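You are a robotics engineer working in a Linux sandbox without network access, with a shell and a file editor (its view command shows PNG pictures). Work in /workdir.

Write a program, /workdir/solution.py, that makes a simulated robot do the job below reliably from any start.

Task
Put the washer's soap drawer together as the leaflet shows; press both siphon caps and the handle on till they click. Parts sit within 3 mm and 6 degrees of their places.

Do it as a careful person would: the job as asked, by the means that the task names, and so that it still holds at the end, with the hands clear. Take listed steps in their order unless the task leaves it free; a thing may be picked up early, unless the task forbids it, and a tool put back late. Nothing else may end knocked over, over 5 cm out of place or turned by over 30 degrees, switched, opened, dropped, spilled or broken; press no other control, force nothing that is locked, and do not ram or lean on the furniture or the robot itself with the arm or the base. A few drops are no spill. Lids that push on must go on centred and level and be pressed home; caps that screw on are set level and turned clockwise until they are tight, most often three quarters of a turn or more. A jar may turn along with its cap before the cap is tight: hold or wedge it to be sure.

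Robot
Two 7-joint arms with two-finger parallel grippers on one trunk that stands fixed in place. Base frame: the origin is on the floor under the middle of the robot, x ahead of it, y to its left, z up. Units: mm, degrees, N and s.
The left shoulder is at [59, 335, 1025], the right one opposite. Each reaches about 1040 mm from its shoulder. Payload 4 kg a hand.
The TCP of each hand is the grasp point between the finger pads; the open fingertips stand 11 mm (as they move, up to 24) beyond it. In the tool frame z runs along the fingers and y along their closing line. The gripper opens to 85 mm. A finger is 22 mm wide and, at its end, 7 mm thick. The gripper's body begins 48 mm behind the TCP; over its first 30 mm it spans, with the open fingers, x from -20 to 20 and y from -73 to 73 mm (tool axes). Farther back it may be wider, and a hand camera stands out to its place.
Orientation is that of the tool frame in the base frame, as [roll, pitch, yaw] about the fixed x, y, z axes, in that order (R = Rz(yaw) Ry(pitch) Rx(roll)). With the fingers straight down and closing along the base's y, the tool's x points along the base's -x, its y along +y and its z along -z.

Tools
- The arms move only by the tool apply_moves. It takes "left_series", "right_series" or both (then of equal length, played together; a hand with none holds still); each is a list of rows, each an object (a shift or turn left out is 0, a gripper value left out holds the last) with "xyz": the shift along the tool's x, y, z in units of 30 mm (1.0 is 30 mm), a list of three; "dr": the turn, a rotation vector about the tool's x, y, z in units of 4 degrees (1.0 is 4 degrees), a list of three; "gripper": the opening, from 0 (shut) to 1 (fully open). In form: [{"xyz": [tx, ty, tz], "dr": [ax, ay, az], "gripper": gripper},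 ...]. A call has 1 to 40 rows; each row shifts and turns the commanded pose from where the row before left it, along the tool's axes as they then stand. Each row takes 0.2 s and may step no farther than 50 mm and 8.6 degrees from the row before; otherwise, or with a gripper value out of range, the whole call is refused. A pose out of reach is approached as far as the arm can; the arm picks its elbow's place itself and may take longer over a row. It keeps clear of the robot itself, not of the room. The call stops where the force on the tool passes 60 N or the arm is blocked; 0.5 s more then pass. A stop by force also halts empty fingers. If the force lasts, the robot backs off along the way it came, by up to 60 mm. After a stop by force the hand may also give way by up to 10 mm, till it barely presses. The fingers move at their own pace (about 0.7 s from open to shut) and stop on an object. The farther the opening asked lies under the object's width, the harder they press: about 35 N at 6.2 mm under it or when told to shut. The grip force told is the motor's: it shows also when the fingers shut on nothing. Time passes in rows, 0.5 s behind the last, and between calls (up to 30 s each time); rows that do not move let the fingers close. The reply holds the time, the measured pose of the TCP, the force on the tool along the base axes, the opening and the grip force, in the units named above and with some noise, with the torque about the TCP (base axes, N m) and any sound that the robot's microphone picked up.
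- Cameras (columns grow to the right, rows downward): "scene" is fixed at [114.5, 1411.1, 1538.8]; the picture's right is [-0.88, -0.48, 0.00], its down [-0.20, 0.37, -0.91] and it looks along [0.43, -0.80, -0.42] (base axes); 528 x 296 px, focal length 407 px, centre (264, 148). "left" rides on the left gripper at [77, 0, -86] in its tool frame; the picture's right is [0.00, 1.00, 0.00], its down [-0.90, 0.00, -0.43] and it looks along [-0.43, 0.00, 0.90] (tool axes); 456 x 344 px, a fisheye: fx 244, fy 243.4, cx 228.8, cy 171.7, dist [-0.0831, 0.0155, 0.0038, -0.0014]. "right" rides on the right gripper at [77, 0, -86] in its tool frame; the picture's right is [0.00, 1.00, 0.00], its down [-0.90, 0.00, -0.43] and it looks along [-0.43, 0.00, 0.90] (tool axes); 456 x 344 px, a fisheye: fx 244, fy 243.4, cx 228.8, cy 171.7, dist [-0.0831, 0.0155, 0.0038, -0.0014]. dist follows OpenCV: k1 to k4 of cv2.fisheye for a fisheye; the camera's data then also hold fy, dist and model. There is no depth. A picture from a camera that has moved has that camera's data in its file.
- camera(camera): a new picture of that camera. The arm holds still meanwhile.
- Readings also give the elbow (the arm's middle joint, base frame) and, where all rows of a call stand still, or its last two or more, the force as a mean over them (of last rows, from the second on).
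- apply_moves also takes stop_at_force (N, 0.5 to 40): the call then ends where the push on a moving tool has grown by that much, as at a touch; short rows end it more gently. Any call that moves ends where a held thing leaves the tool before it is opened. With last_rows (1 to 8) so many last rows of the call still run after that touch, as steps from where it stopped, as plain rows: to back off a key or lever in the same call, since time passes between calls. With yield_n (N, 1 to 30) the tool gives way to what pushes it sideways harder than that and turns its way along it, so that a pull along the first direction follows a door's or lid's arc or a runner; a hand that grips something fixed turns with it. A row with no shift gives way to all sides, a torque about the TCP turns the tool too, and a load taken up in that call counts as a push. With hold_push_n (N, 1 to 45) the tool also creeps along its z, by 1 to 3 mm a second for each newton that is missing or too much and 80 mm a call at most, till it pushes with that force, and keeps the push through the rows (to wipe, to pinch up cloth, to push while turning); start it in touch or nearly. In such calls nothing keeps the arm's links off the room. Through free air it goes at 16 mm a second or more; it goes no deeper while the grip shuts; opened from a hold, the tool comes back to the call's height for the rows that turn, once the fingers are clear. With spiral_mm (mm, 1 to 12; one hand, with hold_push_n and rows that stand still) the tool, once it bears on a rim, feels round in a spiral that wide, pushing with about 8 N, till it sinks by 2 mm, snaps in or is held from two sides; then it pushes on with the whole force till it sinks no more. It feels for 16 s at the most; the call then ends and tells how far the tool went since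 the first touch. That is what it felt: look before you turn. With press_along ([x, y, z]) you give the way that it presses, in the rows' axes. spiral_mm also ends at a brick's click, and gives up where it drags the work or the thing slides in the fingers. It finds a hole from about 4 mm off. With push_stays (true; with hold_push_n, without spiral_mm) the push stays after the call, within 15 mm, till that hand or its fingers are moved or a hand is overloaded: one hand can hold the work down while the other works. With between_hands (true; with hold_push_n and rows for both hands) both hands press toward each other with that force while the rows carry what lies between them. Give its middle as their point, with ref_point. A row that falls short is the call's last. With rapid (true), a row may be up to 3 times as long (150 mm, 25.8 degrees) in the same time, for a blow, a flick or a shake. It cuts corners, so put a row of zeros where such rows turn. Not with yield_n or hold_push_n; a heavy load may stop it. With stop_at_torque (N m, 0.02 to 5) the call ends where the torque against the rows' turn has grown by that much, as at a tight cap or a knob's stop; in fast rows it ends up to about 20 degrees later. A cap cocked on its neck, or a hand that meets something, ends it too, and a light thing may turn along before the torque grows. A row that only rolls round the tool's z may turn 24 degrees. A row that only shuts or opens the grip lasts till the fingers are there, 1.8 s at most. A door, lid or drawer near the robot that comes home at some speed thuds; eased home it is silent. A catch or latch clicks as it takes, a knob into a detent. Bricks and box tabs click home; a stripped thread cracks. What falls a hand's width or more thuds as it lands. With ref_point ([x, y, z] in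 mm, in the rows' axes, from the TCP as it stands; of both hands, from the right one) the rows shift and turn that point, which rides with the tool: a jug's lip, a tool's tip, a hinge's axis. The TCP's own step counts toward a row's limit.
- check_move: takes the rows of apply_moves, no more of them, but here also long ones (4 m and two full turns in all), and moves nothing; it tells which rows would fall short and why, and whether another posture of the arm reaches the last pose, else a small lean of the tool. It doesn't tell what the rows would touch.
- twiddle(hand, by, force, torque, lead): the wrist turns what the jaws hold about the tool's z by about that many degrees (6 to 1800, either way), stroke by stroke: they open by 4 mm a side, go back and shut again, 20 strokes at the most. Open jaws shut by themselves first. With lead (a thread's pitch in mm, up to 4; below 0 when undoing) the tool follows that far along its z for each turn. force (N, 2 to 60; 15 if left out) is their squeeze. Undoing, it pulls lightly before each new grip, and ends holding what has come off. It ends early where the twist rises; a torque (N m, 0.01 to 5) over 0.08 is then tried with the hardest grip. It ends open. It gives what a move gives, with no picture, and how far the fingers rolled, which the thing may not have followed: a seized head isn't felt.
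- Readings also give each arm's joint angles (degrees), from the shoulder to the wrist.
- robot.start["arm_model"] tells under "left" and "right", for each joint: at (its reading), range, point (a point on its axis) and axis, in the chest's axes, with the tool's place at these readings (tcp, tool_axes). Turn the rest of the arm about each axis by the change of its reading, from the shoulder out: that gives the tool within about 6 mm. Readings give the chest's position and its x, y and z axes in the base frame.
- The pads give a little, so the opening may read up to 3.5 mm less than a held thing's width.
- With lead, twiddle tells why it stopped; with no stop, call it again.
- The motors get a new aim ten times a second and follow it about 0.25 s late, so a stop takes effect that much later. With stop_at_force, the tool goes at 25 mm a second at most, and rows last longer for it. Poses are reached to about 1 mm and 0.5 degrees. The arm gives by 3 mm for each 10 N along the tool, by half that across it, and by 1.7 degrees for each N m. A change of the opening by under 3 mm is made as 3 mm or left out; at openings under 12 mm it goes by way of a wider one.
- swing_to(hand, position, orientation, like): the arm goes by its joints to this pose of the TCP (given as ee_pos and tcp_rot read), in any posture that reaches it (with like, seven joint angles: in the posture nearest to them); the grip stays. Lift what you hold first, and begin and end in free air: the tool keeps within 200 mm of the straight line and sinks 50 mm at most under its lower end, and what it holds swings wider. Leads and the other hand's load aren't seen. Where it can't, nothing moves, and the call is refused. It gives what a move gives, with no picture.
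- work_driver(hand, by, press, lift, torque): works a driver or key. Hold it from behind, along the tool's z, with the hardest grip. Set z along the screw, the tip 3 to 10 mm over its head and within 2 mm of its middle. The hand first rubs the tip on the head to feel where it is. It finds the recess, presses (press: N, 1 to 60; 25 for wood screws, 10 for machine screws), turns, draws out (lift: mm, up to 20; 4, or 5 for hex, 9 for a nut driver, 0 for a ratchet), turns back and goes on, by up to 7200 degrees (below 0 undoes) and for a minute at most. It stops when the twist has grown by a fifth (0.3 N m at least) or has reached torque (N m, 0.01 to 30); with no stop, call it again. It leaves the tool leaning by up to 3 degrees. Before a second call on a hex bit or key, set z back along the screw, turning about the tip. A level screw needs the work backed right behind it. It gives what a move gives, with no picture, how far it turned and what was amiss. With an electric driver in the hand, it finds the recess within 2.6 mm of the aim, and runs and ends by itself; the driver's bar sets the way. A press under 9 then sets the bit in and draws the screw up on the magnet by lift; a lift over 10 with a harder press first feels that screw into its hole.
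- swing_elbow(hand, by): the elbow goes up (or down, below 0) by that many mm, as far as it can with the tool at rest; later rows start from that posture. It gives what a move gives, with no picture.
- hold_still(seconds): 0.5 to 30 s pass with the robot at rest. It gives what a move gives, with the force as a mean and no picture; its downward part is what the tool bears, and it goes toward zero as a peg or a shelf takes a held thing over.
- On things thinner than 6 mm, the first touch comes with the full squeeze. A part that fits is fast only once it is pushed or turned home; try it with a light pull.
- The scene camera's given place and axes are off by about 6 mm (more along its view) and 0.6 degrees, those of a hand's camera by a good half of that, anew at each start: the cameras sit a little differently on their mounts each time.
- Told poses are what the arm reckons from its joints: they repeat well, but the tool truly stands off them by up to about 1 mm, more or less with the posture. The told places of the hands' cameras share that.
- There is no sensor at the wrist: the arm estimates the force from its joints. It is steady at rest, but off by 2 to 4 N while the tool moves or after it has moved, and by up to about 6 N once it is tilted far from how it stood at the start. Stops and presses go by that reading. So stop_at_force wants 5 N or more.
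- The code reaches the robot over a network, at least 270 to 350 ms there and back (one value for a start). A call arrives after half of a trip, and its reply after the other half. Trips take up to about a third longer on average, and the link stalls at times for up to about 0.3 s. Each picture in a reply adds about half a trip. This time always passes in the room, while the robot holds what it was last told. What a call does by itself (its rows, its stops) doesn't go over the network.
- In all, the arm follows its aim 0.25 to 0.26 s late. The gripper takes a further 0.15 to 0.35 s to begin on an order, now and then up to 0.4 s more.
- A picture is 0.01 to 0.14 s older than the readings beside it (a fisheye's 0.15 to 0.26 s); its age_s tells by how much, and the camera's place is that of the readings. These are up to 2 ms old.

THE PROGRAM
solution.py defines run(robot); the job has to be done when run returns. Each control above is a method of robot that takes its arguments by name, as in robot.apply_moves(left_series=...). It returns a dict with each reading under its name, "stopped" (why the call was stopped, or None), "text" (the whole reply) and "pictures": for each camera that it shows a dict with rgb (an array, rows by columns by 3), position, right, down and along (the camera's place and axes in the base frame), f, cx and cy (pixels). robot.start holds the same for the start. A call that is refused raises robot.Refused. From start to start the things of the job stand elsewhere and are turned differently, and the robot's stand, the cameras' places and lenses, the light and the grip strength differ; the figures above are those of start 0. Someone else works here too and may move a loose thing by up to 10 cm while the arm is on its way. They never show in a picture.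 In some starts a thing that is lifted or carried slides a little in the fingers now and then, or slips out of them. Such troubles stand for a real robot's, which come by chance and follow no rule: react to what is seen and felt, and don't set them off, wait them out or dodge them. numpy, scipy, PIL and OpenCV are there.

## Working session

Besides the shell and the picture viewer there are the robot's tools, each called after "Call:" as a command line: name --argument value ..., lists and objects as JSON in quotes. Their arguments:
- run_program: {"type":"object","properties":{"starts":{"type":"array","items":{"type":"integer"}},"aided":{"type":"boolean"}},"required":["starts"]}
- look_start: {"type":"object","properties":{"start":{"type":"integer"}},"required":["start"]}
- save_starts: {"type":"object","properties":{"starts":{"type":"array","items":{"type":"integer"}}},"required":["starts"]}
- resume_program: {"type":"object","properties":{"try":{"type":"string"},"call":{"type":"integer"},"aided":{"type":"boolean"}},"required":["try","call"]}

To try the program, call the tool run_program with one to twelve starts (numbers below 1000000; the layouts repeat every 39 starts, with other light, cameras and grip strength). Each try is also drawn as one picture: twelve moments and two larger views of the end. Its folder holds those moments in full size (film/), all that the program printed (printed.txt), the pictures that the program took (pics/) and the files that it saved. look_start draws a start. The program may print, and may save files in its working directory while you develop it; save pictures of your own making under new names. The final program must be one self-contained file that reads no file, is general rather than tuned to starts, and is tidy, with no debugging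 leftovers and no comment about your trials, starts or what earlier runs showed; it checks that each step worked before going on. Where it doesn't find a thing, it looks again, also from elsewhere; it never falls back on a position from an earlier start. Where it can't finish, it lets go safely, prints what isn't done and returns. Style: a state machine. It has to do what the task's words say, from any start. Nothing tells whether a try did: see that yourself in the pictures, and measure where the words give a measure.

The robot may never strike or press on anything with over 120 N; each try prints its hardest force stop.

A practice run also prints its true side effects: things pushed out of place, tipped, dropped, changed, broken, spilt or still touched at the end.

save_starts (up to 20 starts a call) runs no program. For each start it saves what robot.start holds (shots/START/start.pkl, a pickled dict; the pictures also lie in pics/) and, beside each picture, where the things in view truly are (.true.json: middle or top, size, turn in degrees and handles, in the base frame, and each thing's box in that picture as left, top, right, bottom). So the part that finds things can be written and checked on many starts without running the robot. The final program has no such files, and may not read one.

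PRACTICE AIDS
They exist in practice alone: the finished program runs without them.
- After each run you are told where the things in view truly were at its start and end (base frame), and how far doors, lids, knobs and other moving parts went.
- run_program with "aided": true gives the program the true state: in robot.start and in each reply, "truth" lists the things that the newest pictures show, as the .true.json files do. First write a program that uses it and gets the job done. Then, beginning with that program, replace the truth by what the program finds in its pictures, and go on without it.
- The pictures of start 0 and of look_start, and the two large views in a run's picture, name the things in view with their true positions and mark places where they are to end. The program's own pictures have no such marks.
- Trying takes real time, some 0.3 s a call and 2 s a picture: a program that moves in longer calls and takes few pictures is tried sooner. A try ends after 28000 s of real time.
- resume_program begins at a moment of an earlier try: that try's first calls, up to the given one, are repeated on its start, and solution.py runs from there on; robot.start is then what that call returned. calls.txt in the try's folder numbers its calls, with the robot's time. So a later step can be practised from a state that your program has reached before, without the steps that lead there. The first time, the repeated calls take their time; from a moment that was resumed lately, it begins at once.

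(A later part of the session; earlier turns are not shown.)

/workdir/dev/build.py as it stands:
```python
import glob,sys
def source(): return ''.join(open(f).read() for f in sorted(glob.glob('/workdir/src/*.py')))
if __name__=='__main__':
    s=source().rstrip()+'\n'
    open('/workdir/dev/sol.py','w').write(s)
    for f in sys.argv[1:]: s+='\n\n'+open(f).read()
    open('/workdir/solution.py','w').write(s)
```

View /workdir/tmp/a.png

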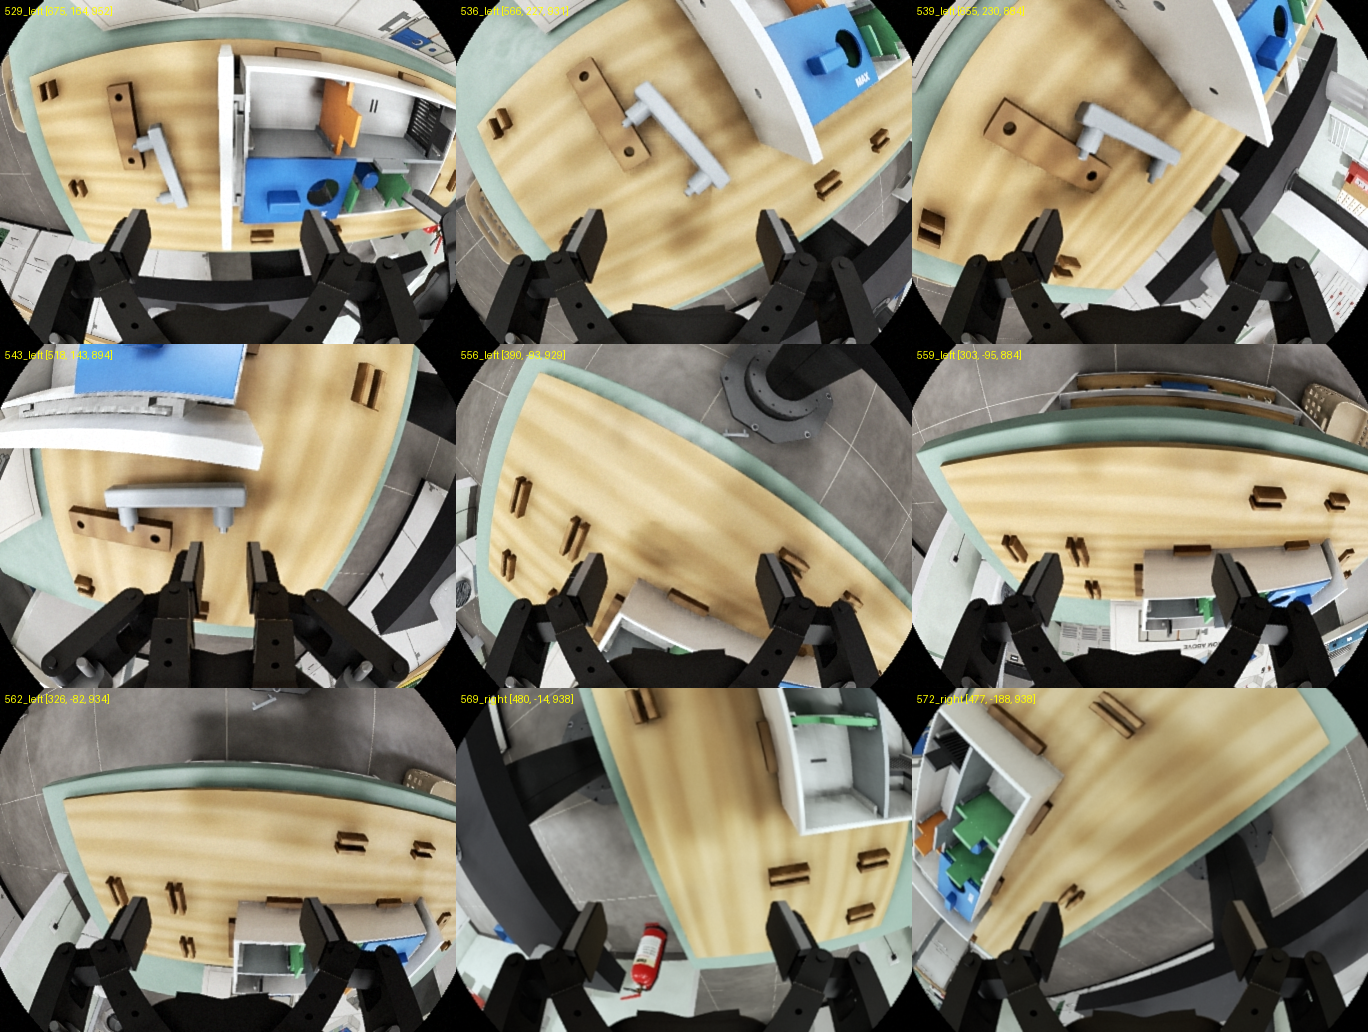

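```bash
cd /workdir; cat src/70_plans*; cat src/40_arm*
```

```text
# ------------------------------------------------------------------ choosing a grip

Plan = namedtuple("Plan", "arm grip gap place final onward", defaults=[None])
FINGER_GAP, APPROACH, STAND_OFF = 5.0, 40.0, 55.0
PUSHING_GAP, PUSHING_LEANS = 4.0, [(X, 0)] + list(itertools.product((X, Y), (-15, 15, -30, 30)))
ANY_WAY_UP = nudge(np.hstack([np.zeros((4000, 3)), Rotation.random(4000, random_state=3).as_rotvec(degrees=True)]))


def open_hand(grip, gap):
    return hand_shape(round(min(grip.width + 2 * gap, FULL_OPENING)))


def finger_room(bench, part, place, grip, gap):
    """The room that the hand has round a part that stands at a place; 0 if it touches the ground."""
    hull, tool = open_hand(grip, gap).hull, place @ grip.hold
    points = carry(tool, hull)
    if abs(tool[2, 1]) > 0.85 or clearance(points, [bench.board, bench.table], 1.0) < 0.8:
        return 0.0
    points = np.vstack([points] + [carry(above(tool, height), hull[::2]) for height in (APPROACH / 2, APPROACH)])
    return clearance(points, bench.obstacles(part, bench.board, bench.table), 8.0)


def ease(arm, tools, stations=(np.eye(4), shift(z=60)), steepest=62):
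    """What it costs to work at these tool poses; it is infinite where the arm cannot."""
    slack = np.min([arm.slack(station @ tools) for station in stations], axis=0)
    tilt = np.degrees(np.arccos(np.clip(-tools[..., 2, 2], -1, 1)))
    cost = 0.6 * np.maximum(22 - slack, 0) + (tilt / 15) ** 2 + 0.02 * arm.trespass(tools)
    return np.where((slack > 0) & (tilt < steepest), cost, np.inf)


class Planner:
    """Finds the shortest way for a part from where it lies to its place."""

    def __init__(self, bench, part, spare_room=0.0):
        self.bench, self.part = bench, part
        self.least_room = max(1.2 + spare_room - 0.3 * bench.unrest, 0.3)

    def loose_grips(self):
        """The loose grips that get enough of a bite on the part.  The less that is, the more they cost,
        and most of all for a round part near an edge of the table, over which it could roll."""
        part, peril = self.part, np.clip((80 - self.bench.inland(self.part.middle)) / 40, 0, 1)
        enough, rate = (6, 4 + 25 * peril) if part.shape.round else (4, 3)
        bites = [(grip, part.bite(grip)) for grip in part.loose_grips()]
        return [grip._replace(cost=grip.cost + rate * max(enough - bite, 0)) for grip, bite in bites if bite > 1.6]

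    def room_here(self, grip):
        """The room that the hand has for a grip on the part, and the gap to leave on either side."""
        if grip.width and clearance(carry(grip.hold, open_hand(grip, FINGER_GAP / 2).hull), [Body(self.part.shape, np.eye(4))], 1) < 0.5:
            return 0.0, 0.0
        room = finger_room(self.bench, self.part, self.part.pose, grip, FINGER_GAP)
        if room > FINGER_GAP / 2:
            return room, FINGER_GAP
        return min(finger_room(self.bench, self.part, self.part.pose, grip, FINGER_GAP / 2), FINGER_GAP / 2), FINGER_GAP / 2

    def costs_here(self, arm, grips):
        whims = self.bench.random.uniform(0, 5 * self.bench.unrest, len(grips))
        return ease(arm, self.part.pose @ np.array([grip.hold for grip in grips])) + [grip.cost for grip in grips] + whims

    def pairings(self, grips, places, extras, final):
        """Plans that take the part to one of the places in one grip, the cheapest first."""
        room_here = lru_cache(None)(lambda g: self.room_here(grips[g]))
        room_there = lru_cache(None)(
            lambda p, g: finger_room(self.bench, self.part, places[p], grips[g], 0 if final else FINGER_GAP))

        def cramped(arm, p, g):
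            if room_here(g)[0] > self.least_room and room_there(p, g) > (0.5 if final else 1.2):
                return 4 * (16 - room_here(g)[0] - room_there(p, g))
            return None

        choices, stations = [], self.part.stations() if final else (np.eye(4), shift(z=60))
        for arm in self.bench.arms:
            costs = self.costs_here(arm, grips)
            for g in np.flatnonzero(np.isfinite(costs)):
                totals = costs[g] + extras + ease(arm, places @ grips[g].hold, stations)
                choices += [(totals[p], arm, p, g) for p in np.flatnonzero(np.isfinite(totals))]
        for arm, p, g in cheapest_first(choices, cramped, 1000):
            yield Plan(arm, grips[g], room_here(g)[1], places[p], final)

    def direct(self):
        places = self.part.place @ np.array(self.part.twins)
        return next(self.pairings(self.part.grips(), places, np.zeros(len(places)), True), None)

    def free_spots(self):
        """The best patches in each half of the board to put the part on, and what they cost: they
        are empty, near at hand and, for a part that can roll, well away from the table's edges."""
        bench, part = self.bench, self.part
        points = bench.patch(0, 0, 8, BOARD.high[0] - 40, BOARD.high[1] - 40, 25)
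        bodies = bench.things(part, bench.board, bench.table) + [Body(PANEL, bench.shell.pose @ shift(0, 155))]
        room = np.min([body.shape.distance(carry(inverse(body.pose), points)) for body in bodies], axis=0)
        costs = np.where(room > 22, 0.4 * np.maximum(60 - room, 0) - 0.02 * room, np.inf)
        if part.shape.round:
            costs += 0.6 * np.maximum(95 - bench.inland(points), 0) + 0.02 * np.linalg.norm(points - part.middle, axis=1)
        for side in (-1, 1) * 4:
            half = np.where(side * (points[:, 1] - bench.board.pose[1, 3]) > 0, costs, np.inf)
            best = half.argmin()
            if np.isfinite(half[best]):
                yield points[best], half[best]
            costs[np.linalg.norm(points - points[best], axis=1) < 45] = np.inf

    def shifts(self):
        """Plans that put the part down on a free patch of the board."""
        bench, part, choices = self.bench, self.part, []
        others = bench.things(part, bench.board, bench.table)
        for (spot, price), yaw, (rest, cost) in itertools.product(self.free_spots(), range(0, 360, 30), part.set_downs()):
            place = pose(spot) @ turn(Z, yaw) @ rest @ pose(-part.shape.middle)
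            place[2, 3] += bench.board.pose[2, 3] - carry(place, part.shape.hull)[:, 2].min()
            if clearance(carry(place, part.shape.hull), others) > 10:
                choices.append((place, cost + price))
        return self.pairings(self.loose_grips(), *map(np.array, zip(*choices)), False) if choices else iter(())

    def by_stops(self, stops):
        """The first move of a way with so many stops on the board.  The later moves need room
        to spare, since the part will not lie exactly where it is put."""
        part, start, tried = self.part, self.part.pose, set()
        if not stops:
            return self.direct() or (self.hand_over() if part.passes else None)
        ahead = Planner(self.bench, part, 1.2)
        for plan in self.shifts():
            if plan.place.tobytes() not in tried and max(apart(start, plan.place)) > 10:
                tried.add(plan.place.tobytes())
                part.pose = plan.place
                onward = part.topples() or any(ahead.by_stops(fewer) for fewer in range(stops))
                part.pose = start
                if onward:
                    return plan
                if len(tried) > 4 * stops ** 3:
                    break
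        return None

    def meeting(self, giver, first, taker, second):
        """Where in the air both hands can hold the part with these grips, or None."""
        bench, part, giving = self.bench, self.part, Body(open_hand(first, FINGER_GAP), first.hold)
        taking = open_hand(second, FINGER_GAP).hull
        if any(clearance(carry(second.hold @ shift(z=-back), taking), [giving], 31) < room
               for back, room in ((0, 5), (20, 5), (STAND_OFF, 20))):
            return None
        choices = []
        for (spot, price), height in itertools.product(itertools.islice(self.free_spots(), 4), (90, 140)):
            places = pose(spot + height * Z) @ ANY_WAY_UP @ pose(-part.shape.middle)
            tools = [places @ first.hold, places @ second.hold]
            spread = giver.side * (giver.joints(tools[0])[0] - taker.joints(tools[1])[0])[:, 1]
            costs = (ease(giver, tools[0], steepest=95) + ease(taker, tools[1], steepest=95)
                     + 0.25 * price + 0.1 * (height - spread) + np.where(spread > 220, 0, np.inf))
            choices += [(costs[k], places[k]) for k in np.argsort(costs)[:12] if np.isfinite(costs[k])]
        points = np.vstack([part.shape.hull, carry(first.hold, giving.shape.hull), carry(second.hold, taking)])[::3]
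        clear = (place for _, place in sorted(choices, key=lambda choice: choice[0])
                 if clearance(carry(place, points), bench.obstacles(part), 30) > 25)
        return next(clear, None)

    def hand_over(self):
        """A plan that picks the part up anyhow and passes it to the other hand."""
        bench, part, grips = self.bench, self.part, self.loose_grips()
        endings = sorted(((ease(arm, part.place @ twin @ grip.hold, part.stations()) + grip.cost,
                           Plan(arm, grip, FINGER_GAP, part.place @ twin, True))
                          for arm, twin, grip in itertools.product(bench.arms, part.twins, part.grips())),
                         key=lambda ending: ending[0])
        endings = [plan for cost, plan in endings[:60]
                   if np.isfinite(cost) and finger_room(bench, part, plan.place, plan.grip, 0) > 1.2]
        choices = [(cost, arm, grip) for arm in bench.arms
                   for cost, grip in zip(self.costs_here(arm, grips), grips) if np.isfinite(cost)]

        def cramped(arm, grip):
            room = self.room_here(grip)[0]
            return 3 * (8 - room) if room > self.least_room else None

        for giver, grip in cheapest_first(choices, cramped, 24):
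            for ending in [plan for plan in endings if plan.arm is not giver][:16]:
                place = self.meeting(giver, grip, ending.arm, ending.grip)
                if place is not None:
                    return Plan(giver, grip, self.room_here(grip)[1], place, False, ending)
        return None

    def best(self):
        return self.by_stops(0) or self.by_stops(1) or self.by_stops(2)

    def openness(self, places):
        """How far the part's middle would be from other things and from the edges of the board and the table.
        A round part may roll off sideways instead, and must stay well inside the table's edges either way."""
        bench, part, middles = self.bench, self.part, (places @ np.r_[self.part.shape.middle, 1])[:, :3]
        rooms = [body.shape.distance(carry(inverse(body.pose), middles)) + (body is bench.racks) * 45
                 for body in bench.things(part, bench.board, bench.table)]
        inside = (BOARD.high[:2] - np.abs(carry(inverse(bench.board.pose), middles)[:, :2])).min(1)
        rooms += [np.maximum(1.5 * inside, -inside) + (10 if part.shape.round else 35), bench.inland(middles) - 30]
        if part.shape.round:
            across = unit(np.cross(Z, part.pose[:3, 2]))
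            rolled = part.middle + np.outer((middles - part.middle) @ across, 1.3 * across)
            rooms += [bench.inland(middles) - 45, bench.inland(rolled) - 20]
        return np.minimum(np.min(rooms, axis=0), 95)

    def pushers(self, way, length, ground, aside):
        """Poses of the shut fingers just behind the part, and a little aside, from which they can push it along the ground."""
        part, hull, across = self.part, hand_shape(0).hull, np.cross(Z, way)
        points, middle = carry(part.pose, part.shape.hull), part.middle + aside * across
        points = points[np.abs((points - middle) @ across) < 9]
        track = np.arange(-20, length, 3)[:, None] + ((points - middle) @ way).min()
        level = ground.level(middle + track * way + np.array([-11, 0, 11])[:, None, None] * across) + 1.2
        points = points[points[:, 2] > level + 1.5]
        for (axis, lean), yaw in itertools.product(PUSHING_LEANS if len(points) else (), range(0, 360, 90)):
            tool = frame_of(middle, -Z, across) @ turn(axis, lean) @ turn(Z, yaw)
            tool[2, 3] += level - carry(tool, hull)[:, 2].min()
            fingers = carry(tool, hull)
            fingers = fingers[fingers[:, 2] < points[:, 2].max() + 2]
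            tool[:3, 3] += way * ((points @ way).min() - (fingers @ way).max() - PUSHING_GAP) + across * (
                (middle - fingers.mean(0)) @ across)
            yield Grip(inverse(part.pose) @ tool, 0, 0.3 * abs(lean) + 2 * abs(aside))

    def push_to(self, place, ground):
        """A plan that pushes the part straight to a place, or None."""
        bench, part, way = self.bench, self.part, (place - self.part.pose)[:3, 3]
        grips = [grip for aside in (0, -6, 6) for grip in self.pushers(unit(way), np.linalg.norm(way), ground, aside)]
        choices = [(cost, arm, grip) for arm in (bench.arms if grips else ())
                   for cost, grip in zip(self.costs_here(arm, grips), grips) if np.isfinite(cost)]

        def cramped(arm, grip):
            start = part.pose @ grip.hold
            way_in = np.vstack([carry(above(start, height), hand_shape(0).hull) for height in (0, 12, 25, APPROACH)])
            room = min(finger_room(bench, part, part.pose, grip, 0), clearance(way_in, [part]))
            for step in blend(part.pose, place, 15):
                room = min(room, finger_room(bench, part, step, grip, 0)) if room > self.least_room else room
            return 5 * (PUSHING_GAP - room) if room > self.least_room and arm.slack([place @ grip.hold])[0] > 0 else None

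        return next((Plan(arm, grip, 0, place, False) for arm, grip in cheapest_first(choices, cramped, 30)), None)

    def shove(self):
        """A plan that pushes the part with the shut fingers to where it is easier to take, or None."""
        bench, part, grips, ends = self.bench, self.part, self.loose_grips(), []
        ground, lengths = bench.ground(part), np.arange(5, 120, 5)
        for way in map(heading, range(0, 360, 15)):
            places = np.array([pose(way * length) @ part.pose for length in lengths])
            free = np.flatnonzero(np.cumprod(ground.lifts(part.shape, places)[0] < 1.5) * (lengths >= 20))
            costs = 0.15 * lengths - self.openness(places)
            ends += [(costs[k], places[k]) for k in np.union1d(free[::3], free[-1:])]

        def awkward(place):
            tools = place @ np.array([grip.hold for grip in grips])
            costs = np.min([ease(arm, tools) for arm in bench.arms], axis=0) + [grip.cost for grip in grips]
            handiest = (grips[g] for g in np.argsort(costs)[:40] if np.isfinite(costs[g]))
            roomy = (grip for grip in handiest if finger_room(bench, part, place, grip, FINGER_GAP / 2) > 1.5)
            return 50 - 10 * len(list(itertools.islice(roomy, 5)))

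        return next(filter(None, (self.push_to(place, ground) for place, in cheapest_first(ends, awkward, 200))), None)

    def prod(self):
        """A plan to push the part home with the shut fingers."""
        return next(self.pairings(self.part.prods(), self.part.pose[None], np.zeros(1), False), None)


# ------------------------------------------------------------------ the arms

UPPER_ARM, FOREARM, WRIST = 421.0, 314.0, 309.0
USUAL_POSTURE = [-40, 18, -13, 90, 0, 75, 60]
FOREARM_SHAPE = Shape(rods=[(0, 0, -45, FOREARM, 48)], spacing=15)

# The wrist's distance from the shoulder, the forearm's roll, the wrist's bend and twist, and the axis of the bend.
Posture = namedtuple("Posture", "reach roll bend twist hinge")


def blend(start, end, step=30.0, turn_step=7.5):
    """Poses in even steps along the straight way from one pose to another."""
    way = offset(start, end)
    count = max(1, int(np.ceil(max(np.linalg.norm(way[:3]) / step, np.linalg.norm(way[3:]) / turn_step) - 1e-6)))
    return list(start @ nudge(np.arange(1, count + 1)[:, None] / count * way))


class Arm:
    """One arm: its reach, its moves, its camera and the part it holds."""

    def __init__(self, robot, name, readings):
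        self.robot, self.name, self.readings = robot, name, readings
        self.side = 1 if name == "left" else -1
        self.shoulder = np.array([59.0, 335.0 * self.side, 1025.0])
        self.mount, self.white = np.zeros(6), np.full(3, 210, np.float32)
        self.aim, self.load, self.hold, self.way_back, self.clicks = self.tool, None, None, None, 0

    def reading(self, key):
        return np.asarray(self.readings[f"{self.name}_{key}"], float)

    @property
    def tool(self):
        return pose(self.reading("ee_pos"), Rotation.from_euler("xyz", self.reading("tcp_rot"), degrees=True).as_matrix())

    @property
    def opening(self):
        return float(np.clip(self.reading("opening"), 0, FULL_OPENING))

    @property
    def flipped(self):
        """Whether the shoulder or the wrist is bent or twisted the other way than usual."""
        angles = self.reading("joint angles")
        return (abs(angles[0]) > 105 or abs(angles[2]) > 120 or angles[5] < 0
                or abs(self.side * angles[6] - self.posture(self.tool).twist) > 180)

    @property
    def hand(self):
        return Body(hand_shape(round(self.opening)), self.tool)

    @property
    def limbs(self):
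        wrist = carry(self.tool, -WRIST * Z)
        return [self.hand, Body(FOREARM_SHAPE, frame_of(wrist, self.reading("elbow") - wrist, (1, 2, 3)))]

    def joints(self, tools):
        """Where the wrist and the elbow will be at these tool poses."""
        wrist = tools[..., :3, 3] - WRIST * tools[..., :3, 2]
        span = wrist - self.shoulder
        reach = np.linalg.norm(span, axis=-1, keepdims=True)
        along = np.minimum((UPPER_ARM ** 2 - FOREARM ** 2 + reach ** 2) / (2 * reach), UPPER_ARM)
        outward = unit(np.cross(Z, span)) * self.side
        up = unit(np.cross(span, outward)) * self.side
        return wrist, self.shoulder + unit(span) * along + (0.988 * up + 0.155 * outward) * np.sqrt(UPPER_ARM ** 2 - along ** 2)

    def bones(self, tool):
        """Points along the middle of the arm, from the back of the hand to the shoulder."""
        corners = [carry(tool, -130 * Z), *self.joints(tool), self.shoulder]
        return np.vstack([np.linspace(start, end, 9) for start, end in zip(corners, corners[1:])])

    def posture(self, tools):
        """How the arm will stand at these tool poses."""
        (wrist, elbow), forward = self.joints(tools), tools[..., :3, 2]
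        forearm = unit(wrist - elbow)
        hinge = unit(np.cross(forward, forearm))
        twist = np.degrees(np.arctan2((hinge * tools[..., :3, 0]).sum(-1), (hinge * tools[..., :3, 1]).sum(-1)))
        return Posture(np.linalg.norm(wrist - self.shoulder, axis=-1), angle(hinge, np.cross(forearm, elbow - self.shoulder)),
                       angle(forearm, forward), twist, hinge)

    def trespass(self, tools):
        """How far the wrist would be over on the other arm's side."""
        return np.maximum(-self.side * (tools[..., 1, 3] - WRIST * tools[..., 1, 2]), 0)

    def slack(self, tools):
        """Roughly how many degrees the tightest joint has to spare at these tool poses."""
        tools = np.asarray(tools)
        reach, roll, bend, twist, _ = self.posture(tools)
        return np.min([(724 - reach) / 2, (reach - 280) / 2, (105 - roll) / 1.5, bend - 20, 111 - bend, 158 - np.abs(twist),
                       (270 - self.trespass(tools)) / 3], axis=0)

    def sweep(self, corners):
        """Poses along straight lines through the corners; the wrist untwists the way it can."""
        poses, all_twists = [], self.posture(np.array(corners)).twist
        all_twists[0] += 360 * np.round((self.side * self.reading("joint angles")[6] - all_twists[0]) / 360)
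        for start, end, twists in zip(corners, corners[1:], zip(all_twists, all_twists[1:])):
            stride = 30.0 if self.load else 42.0
            count = 1 + int(max(apart(start, end)[0] / stride, angle(start[:3, 2], end[:3, 2]) / 4,
                                abs(twists[1] - twists[0]) / 7))
            for share in np.arange(1, count + 1) / count:
                between = start + (end - start) * share
                hinge = self.posture(frame_of(between[:3, 3], between[:3, 2], (1, 2, 3))).hinge
                poses.append(frame_of(between[:3, 3], between[:3, 2], hinge)
                             @ turn(Z, twists[0] + (twists[1] - twists[0]) * share))
        return poses

    def call(self, rows, **options):
        return self.note(self.robot.apply_moves(**{f"{self.name}_series": rows}, **options))

    def swing(self, goal):
        """Goes by the joints to a pose in the usual posture; tells whether there was a way."""
        angles = Rotation.from_matrix(goal[:3, :3]).as_euler("xyz", degrees=True)
        try:
            self.note(self.robot.swing_to(hand=self.name, position=goal[:3, 3].tolist(), orientation=angles.tolist(),
                                          like=USUAL_POSTURE))
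        except self.robot.Refused:
            return False
        self.aim = self.tool
        return True

    def raise_elbow(self):
        elbow, usual = self.reading("elbow"), self.joints(self.tool)[1]
        if np.linalg.norm(elbow - usual) > 75 and elbow[2] < usual[2] - 3:
            self.note(self.robot.swing_elbow(hand=self.name, by=float(usual[2] - elbow[2])))

    def can_follow(self, poses):
        rows = self.rows(poses[::-1 - len(poses) // 40][::-1], np.inf, np.inf)
        return "fall short" not in self.robot.check_move(**{f"{self.name}_series": rows})["text"]

    def note(self, reply):
        self.readings.update(reply)
        sounds = " ".join(line for line in reply["text"].splitlines() if "heard" in line)
        self.clicks += sounds.count("snap") + sounds.count("click") - sounds.count("pop")
        if self.load:
            self.load.pose = self.tool @ inverse(self.hold)
        return reply["stopped"]

    def rows(self, poses, step, turn_step):
        steps = [self.aim]
        for target in poses:
            steps += blend(steps[-1], target, step, turn_step)
        ways = [offset(before, after) for before, after in zip(steps, steps[1:])]
        return [{"xyz": (way[:3] / 30).tolist(), "dr": (way[3:] / 4).tolist()} for way in ways]

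    def follow(self, poses, step=45.0, turn_step=8.4, **options):
        """Runs through the poses; returns why it was stopped, or None."""
        rows, stopped = self.rows(poses, step, turn_step) + [{}, {}], None
        while rows and not stopped:
            stopped, rows = self.call(rows[:40], **options), rows[40:]
        self.aim = self.tool if stopped else poses[-1]
        if self.load and not self.holding():
            raise Trouble(f"the {self.load.name} left the fingers")
        return stopped

    def move(self, poses, step=45.0, within=2.5):
        """A move through free air, which has to arrive; what is left over is taken out once."""
        stopped = self.follow(poses, step)
        distance, degrees = apart(self.tool, poses[-1])
        if not stopped and within < max(distance, 2 * degrees) < 15:
            self.aim = self.tool
            stopped = self.follow(poses[-1:])
            distance, degrees = apart(self.tool, poses[-1])
        if stopped or distance > 4 or degrees > 2:
            self.aim = self.tool
            raise Trouble(f"the {self.name} hand did not get to its place ({stopped or 'out of reach'})")

    def trim(self, target):
        self.move([target], within=0.9)

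    def feel_round(self, way):
        """Feels in a small spiral for the hole, pushing lightly along a way."""
        self.call([{}] * 3, hold_push_n=10, spiral_mm=4, press_along=(way @ self.tool[:3, :3]).tolist())
        self.aim = self.tool

    def push(self, way, force, depth=45.0):
        """Pushes harder step by step, giving way to the side, till something clicks; then it eases off."""
        rest, clicks, start = self.reading("force"), self.clicks, self.tool
        for _ in range(20):
            felt = self.reading("force") - rest
            if self.clicks > clicks or -felt @ way > force or (self.tool - start)[:3, 3] @ way > depth:
                break
            if self.follow([pose(3 * way + 0.3 * (felt - way * (felt @ way))) @ self.aim]):
                break
        self.follow([self.tool], step=8)
        return self.clicks > clicks

    def set_fingers(self, opening):
        self.call([{"gripper": min(opening / FULL_OPENING, 1.0)}, {}, {}])

    def open_round(self, width, gap):
        self.set_fingers(max(width + 2 * gap, 13))

    def grasp(self, part, grip):
        self.set_fingers(0)
        if not self.holding() or not part.narrowest(grip) - 4.5 < self.opening < grip.width + 2.5:
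            raise Trouble(f"the fingers did not get hold of the {part.name}")

    def holding(self):
        return self.opening > 0.8 and self.reading("grasp_force") > 8
```

```bash
cd /workdir; grep -n "^TABLE\|^BOARD\|^SURROUNDS\|^SHELL_STANDS\|^RACKS" -A2 src/20_shapes* | head -40; ls dev; cat dev/offline.py; cat dev/trace.py
```

```text
195:BOARD = Shape([(-140, 140, -340, 340, -10, 0)], spacing=6)
196:TABLE = Shape([(-155, 360, -385, 385, -40, -10)], spacing=20)
197:SURROUNDS = Shape(mirrored([(-155, 900, 530, 900, -40, 170), (260, 900, 370, 530, -40, 140)], 1), spacing=100)
198:RACKS = Shape(
199-    [box for x, y in PLATE_RACKS for box in cheeks(x, y, 40, 2.5, 8.5, (0, 12))]
200-    + [box for y in (-35, 65) for box in cheeks(-100, y, 30, 2.5, 8.5, (0, 12), along=1)]
--
217:SHELL_STANDS = shift(55, -20)
218-CAP = Shape(rods=[(0, 0, 0, CAP_LENGTH - 2, CAP_RADIUS), (0, 0, CAP_LENGTH - 2, CAP_LENGTH, CAP_RADIUS - 1.8)])
219-LONG_DIVIDER = Shape(
base.py
build.py
cal.pkl
cal4.pkl
dims.py
dl
drop.py
e.py
e1.py
e2.py
e3.py
ed.py
f1.py
fitlib.py
fk.py
kit.pkl
lg
mounts.pkl
offline.py
ortho.py
pv.pkl
resume.py
sheet.py
sl
sol.py
t1.py
t_30.py
t_392.py
t_392b.py
t_ahead.py
t_bite.py
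t_board.py
t_board2.py
t_cache.py
t_cal.py
t_caps.py
t_cases.py
t_col.py
t_conf.py
t_cover.py
t_crop.py
t_d1.py
t_drop.py
t_find.py
t_flap.py
t_flap2.py
t_g.py
t_handle.py
t_lay.py
t_leaf.py
t_map.py
t_marg.py
t_merit.py
t_pads.py
t_pads2.py
t_pads3.py
t_pads4.py
t_pads5.py
t_pads6.py
t_pads7.py
t_plan.py
t_post.py
t_rand.py
t_route.py
t_s.py
t_scan.py
t_scan2.py
t_scan3.py
t_sh.py
t_sh2.py
t_sh3.py
t_shell.py
t_shove.py
t_shove2.py
t_shove3.py
t_sieve.py
t_slide.py
t_slide2.py
t_slide3.py
t_slide4.py
t_slips.py
t_start.py
t_syn.py
t_tour.py
t_why.py
t_why2.py
t_why3.py
trace.py
vis.py
x_caps.py
x_collect.py
x_drag.py
x_drop.py
x_h1.py
x_h2.py
x_jit.py
x_miss.py
x_open.py
x_prof.py
x_rib.py
x_skew.py
x_soft.py
x_stop.py
x_t.py
x_tour.py
x_under.py
import build,pickle,glob,json,time,sys,os
exec(build.source())
def truth(s):
    T={}
    for c in ['scene','left','right']:
        for t in json.load(open(f'/workdir/shots/{s}/pics/000_{c}.true.json'))['things']: T[(t['name'],tuple(t['centre']))]=t
    return list(T.values())
class Fake:
    def __init__(s,start): s.start=start
def load(d):
    recs=pickle.load(open(d+'/views.pkl','rb'))
    b=Bench(Fake(recs[0]['readings'])); V=[]
    for r in recs:
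        b.readings.update(r['readings']); arm=b.arms[r['arm']=='right']
        V.append(b.view({'pictures':{r['arm']:r['pic']}},arm))
    return b,V
def draw(views,bodies,out,cols=3,s=1.4,imgs=None,others=()):
    ims=[]
    for i,v in enumerate(views):
        a=cv2.resize((v.rgb if imgs is None else imgs[i]).astype(np.uint8),None,fx=s,fy=s,interpolation=cv2.INTER_CUBIC)
        for b in bodies:
            p,_=v.edges(b,list(bodies)+list(others))
            for u in v.project(carry(b.pose,p)): cv2.circle(a,tuple(int(x*16) for x in (u+.5)*s-.5),8,(255,0,255),-1,shift=4)
        ims.append(a)
    while len(ims)%cols: ims.append(ims[0]*0)
    cv2.imwrite(out,np.vstack([np.hstack(ims[i:i+cols]) for i in range(0,len(ims),cols)])[:,:,::-1])
DIRS={int(d.split('start')[1]):d for d in sorted(glob.glob('/workdir/runs/00[67]_*')) if len(pickle.load(open(d+'/views.pkl','rb')))>5}
np.set_printoptions(suppress=True,linewidth=200)
def ready(s):
    k=pickle.load(open('/workdir/dev/kit.pkl','rb'))[s]; b,V=load(DIRS[s])
    b.shell.pose,b.leaflet.pose=k['shell'],k['leaflet']; b.lay_out(b.shell.pose@inverse(SHELL_STANDS))
    for a,m,w in zip(b.arms,k['mounts'],k['white']): a.mount,a.white=m,w
    for v,d in zip(V,k['drift']): v.drift=d
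    for p in b.parts:
        if p.rack is not None: p.pose=b.board.pose@p.rack
    return b,V[2:]
def replay(name,i):
    """bench as it stood at view i of a traced run, and all views up to then"""
    d=glob.glob(f'/workdir/runs/*{name}')[0]; recs=pickle.load(open(d+'/views.pkl','rb'))
    b=Bench(Fake(recs[0]['readings'])); V=[]
    for r in recs[:i+1]:
        b.readings.update(r['readings']); arm=b.arms[r['arm']=='right']
        V.append(b.view({'pictures':{r['arm']:r['pic']}},arm))
    k=recs[i]['snap']; b.lay_out(k['board']); b.shell.pose,b.leaflet.pose=k['shell'],k['leaflet']
    for p,(q,f) in zip(b.parts,k['parts']): p.pose,p.fitted=q,f
    for a,m,w,l in zip(b.arms,k['mounts'],k['white'],k['loads']):
        a.mount,a.white,a.aim=m,w,a.tool
        if l: a.load,a.hold=b.parts[l[0]],l[1]
    return b,V
def crop(v,c,half=60,n=400,bodies=(),others=()):
    f=frame_of(c,c-v.eye,-Z+0.01*X); g=np.linspace(-half,half,n)
    P=carry(f,np.stack(np.meshgrid(g,g,[0.]),-1)[:,:,0])
    im=np.ascontiguousarray(sample(v.rgb,v.project(P),cv2.INTER_CUBIC).clip(0,255).astype(np.uint8))
    e=carry(inverse(f),v.eye)
    for b in bodies:
        p,_=v.edges(b,list(bodies)+list(others)); q=carry(inverse(f)@b.pose,p); q=e+(q-e)*(-e[2]/(q[:,2:]-e[2]))
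        for u in (q[:,:2]+half)/(2*half)*(n-1): cv2.circle(im,tuple(int(x*16) for x in u),14,(255,0,255),-1,cv2.LINE_AA,shift=4)
    return im
def sheet(ims,cols=4,out='/workdir/tmp/a.png'):
    ims=list(ims)
    while len(ims)%cols: ims.append(ims[0]*0)
    cv2.imwrite(out,np.vstack([np.hstack(ims[i:i+cols]) for i in range(0,len(ims),cols)])[:,:,::-1])
import io,re
def thaw(run,call,state):
    """job as it stood at a state of a traced run"""
    d=glob.glob(f'/workdir/runs/*{run}')[0]
    S=[s for s in pickle.load(open(d+'/states.pkl','rb')) if s[0]==call and s[1]==state][-1]
    N=int(re.findall(rf'== {state} .*views=(\d+) call={call}\n',open(d+'/log.txt').read())[-1])
    recs=pickle.load(open(d+'/views.pkl','rb')); job=Job(Fake(recs[N-1]['readings'])); b=job.bench
    objs=[job,b,*b.arms,b.board,b.table,b.racks,b.shell,b.leaflet,b.surrounds,*b.parts]
    class U(pickle.Unpickler):
        def persistent_load(self,t): return objs[t[1]] if t[0]=='obj' else globals()[t[1]](*t[2]) if t[0]=='nt' else None
    for o,x in zip(objs,U(io.BytesIO(S[2])).load()): vars(o).update(x)
    for a in b.arms:
        b.readings[a.name+'_ee_pos']=a.aim[:3,3]; b.readings[a.name+'_tcp_rot']=Rotation.from_matrix(a.aim[:3,:3]).as_euler('xyz',degrees=True)
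    return job


# ---- debug tracing (development only)
import pickle, time, os, sys
np.set_printoptions(suppress=True, linewidth=200, precision=2)
_LOG = open('log.txt', 'w'); _REC = []; _JOB = [None]
def log(*a): print(*a, file=_LOG, flush=True)
def _r(x, n=1): return np.round(np.asarray(x, float), n).tolist()
def _wrap(cls, name, after=None, before=None):
    f = getattr(cls, name)
    def g(self, *a, **k):
        c = before(self, *a, **k) if before else None
        r = f(self, *a, **k)
        if after: after(self, r, c, *a, **k)
        return r
    g.__name__ = name; setattr(cls, name, g)
def _snapshot(b):
    return dict(shell=b.shell.pose, leaflet=b.leaflet.pose, board=b.board.pose, parts=[(p.pose, p.fitted) for p in b.parts], mounts=[a.mount for a in b.arms], white=[a.white for a in b.arms],
                loads=[(b.parts.index(a.load), a.hold) if a.load else None for a in b.arms])
import io, base64
_STATES = []; _CALLS = [0]
def _objects(job):
    b = job.bench
    return [job, b, *b.arms, b.board, b.table, b.racks, b.shell, b.leaflet, b.surrounds, *b.parts]
def _freeze(job):
    objs = _objects(job)
    class P(pickle.Pickler):
        def persistent_id(self, o):
            for i, x in enumerate(objs):
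                if o is x: return ('obj', i)
            if isinstance(o, tuple) and hasattr(o, '_fields'): return ('nt', type(o).__name__, tuple(o))
            if isinstance(o, View): return ('none',)
    f = io.BytesIO()
    P(f).dump([{k: v for k, v in vars(o).items() if k not in ('robot', 'readings', 'shape', 'views', 'goal', 'rack', 'base', 'name', 'colour', 'parts', 'arms')} for o in objs])
    return f.getvalue()
def _thaw(job, data):
    objs = _objects(job)
    class U(pickle.Unpickler):
        def persistent_load(self, t):
            return objs[t[1]] if t[0] == 'obj' else globals()[t[1]](*t[2]) if t[0] == 'nt' else None
    for o, d in zip(objs, U(io.BytesIO(data)).load()): vars(o).update(d)
class _Counted:
    def __init__(self, robot): self._r = robot
    def __getattr__(self, k):
        f = getattr(self._r, k)
        if k in ('start', 'Refused'): return f
        def g(*a, **kw):
            _CALLS[0] += 1
            return f(*a, **kw)
        return g
def _state(name):
    def before(job, *a, **k):
        _JOB[0] = job
        _STATES.append((_CALLS[0], name, _freeze(job)))
        log(f"== {name} [{job.part.name if job.part else ''}] t={job.bench.readings['time_s']:.0f} cpu={time.process_time():.0f} views={len(_REC)} call={_CALLS[0]}")
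    return before
for _n, _f in list(vars(Job).items()):
    if callable(_f) and _n not in ('__init__', 'run', 'height', 'close_on', 'carry_on', 'come_behind') and not _n.startswith('_'): _wrap(Job, _n, before=_state(_n))
def _view(b, v, c, reply, arm):
    v.index = len(_REC)
    _REC.append(dict(pic=reply['pictures'][arm.name], arm=arm.name, readings={k: x for k, x in reply.items() if k not in ('pictures', 'arm_model')}, snap=_snapshot(b)))
_wrap(Bench, 'view', _view)
def _truth(b, p):
    T = [t for t in b.readings.get('truth') or [] if p.name in t['name']]
    return _r(min([p.middle - t['centre'] for t in T], key=np.linalg.norm)) if T and p.pose is not None else ''
def _rel(b, p): return _r(carry(inverse(b.board.pose), p.middle)) if p.pose is not None else None
_MER = []
_wrap(Search, 'refine', lambda b, r, c, *a: _MER.append(round(float(r), 2)))
def _spot(s, r, c):
    b, p, views = s.bench, s.part, [e.view for e in s.evidence]
    log('  spot', p.name, r, _rel(b, p), _r(p.down, 2) if r else '', _MER[-8:], _truth(b, p), [v.index for v in views][:4]); _MER.clear()
_wrap(Search, 'spot', _spot, lambda *a: _MER.clear()); _wrap(Search, 'confirm', _spot, lambda *a: _MER.clear())
def _gauge(b, r, c, p, views, slack):
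    log('  gauge', p.name, round(float(r), 2), 'moved', _r(offset(c[0], p.pose)), 'to place', _r(offset(p.place, p.pose)), 'shell', _r(offset(c[1], b.shell.pose)), _truth(b, p), [v.index for v in views])
_wrap(Bench, 'gauge', _gauge, lambda b, p, v, s: (next((a.tool @ inverse(a.hold) for a in b.arms if a.load is p), p.pose), b.shell.pose))
_wrap(Cap, 'bore', lambda p, r, c, v, o: log('  bore', v.index, round(float(r), 2)))
def _plan(job, r, c):
    pl = job.plan; t = job.part.pose @ pl.grip.hold; u = pl.place @ pl.grip.hold
    log('  plan', pl.arm.name, 'final' if pl.final else 'pass' if pl.onward else 'shift', 'w', pl.grip.width, 'tilts', _r([angle(t[:3, 2], -Z), angle(u[:3, 2], -Z)], 0), 'slack', _r(pl.arm.slack([t, u]), 0),
        'room', _r([finger_room(job.bench, job.part, job.part.pose, pl.grip, pl.gap), finger_room(job.bench, job.part, pl.place, pl.grip, 0)]), 'to', _r(carry(inverse(job.bench.board.pose), pl.place[:3, 3]), 0))
_wrap(Job, 'choose_grip', _plan)
_wrap(Job, 'reach', lambda job, r, c: (log('  reach', _MER, _r(offset(c, job.part.pose)), _truth(job.bench, job.part)), _MER.clear()), lambda job: (_MER.clear(), job.part.pose)[1])
_NC = [0]
def _call(arm, r, c, rows, **o):
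    t = arm.readings['text']; _NC[0] += 1
    extra = ' | '.join(l for l in t.split('\n') if l and not any(l.startswith(k) for k in ('time_s', 'left_', 'right_', 'chest', 'left joints', 'right joints', 'head pan')))
    if o or r or extra or (len(rows) <= 3 and (arm.load or rows[0].get('gripper') == 0)):
        h = _r(offset(arm.load.place, arm.load.pose)) if arm.load and apart(arm.load.place, arm.load.pose)[0] < 80 else ''
        log('   call', arm.name[0], len(rows), o or '', 'F', _r(arm.reading('force'), 0), 'open', arm.opening, float(arm.reading('grasp_force')), h, r or extra[:200])
_wrap(Arm, 'call', _call)
def _follow(arm, r, c, poses, *a, **k):
    d = apart(arm.tool, poses[-1])
    if (d[0] > 4 or d[1] > 2) and sys._getframe(2).f_code.co_name not in ('press', 'push'):
        log('   short', arm.name, _r(d), 'goal', _r(poses[-1][:3, 3], 0), _r(poses[-1][:3, 2], 2), 'model', _r([x for i, x in enumerate(arm.posture(poses[-1])) if i != 4], 0), 'q', _r(arm.reading('joint angles'), 0), 'elbow', _r(arm.reading('elbow'), 0))
_wrap(Arm, 'follow', _follow)
_print = print
def print(*a, **k):
    _print(*a, **k)
    if 'file' not in k: log('!!', *a)
_run = run
def run(robot):
    robot = _Counted(robot)
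    try:
        if 'RESUME' in globals():
            _CALLS[0] = RESUME[0]; job = Job(robot); _thaw(job, base64.b64decode(RESUME[2])); job.bench.unrest = job.moves = 0
            globals().get('TWEAK', lambda job: None)(job)
            job.find_board = getattr(job, RESUME[1]); job.run()
        else: _run(robot)
    except Exception:
        import traceback; log(traceback.format_exc()); raise
    finally: pickle.dump(_REC, open('views.pkl', 'wb')); pickle.dump(_STATES, open('states.pkl', 'wb'))
def _bears(s, r, c):
    p, views = s.part, [e.view for e in s.evidence]
    if len(views) > 1: log('  bears', p.name, r, _r(support(views, p, s.bench.things(p)), 2), _r(np.ravel(coverage(s.evidence, p.shape, p.pose[None])), 2))
_wrap(Search, 'bears_out', _bears)
```

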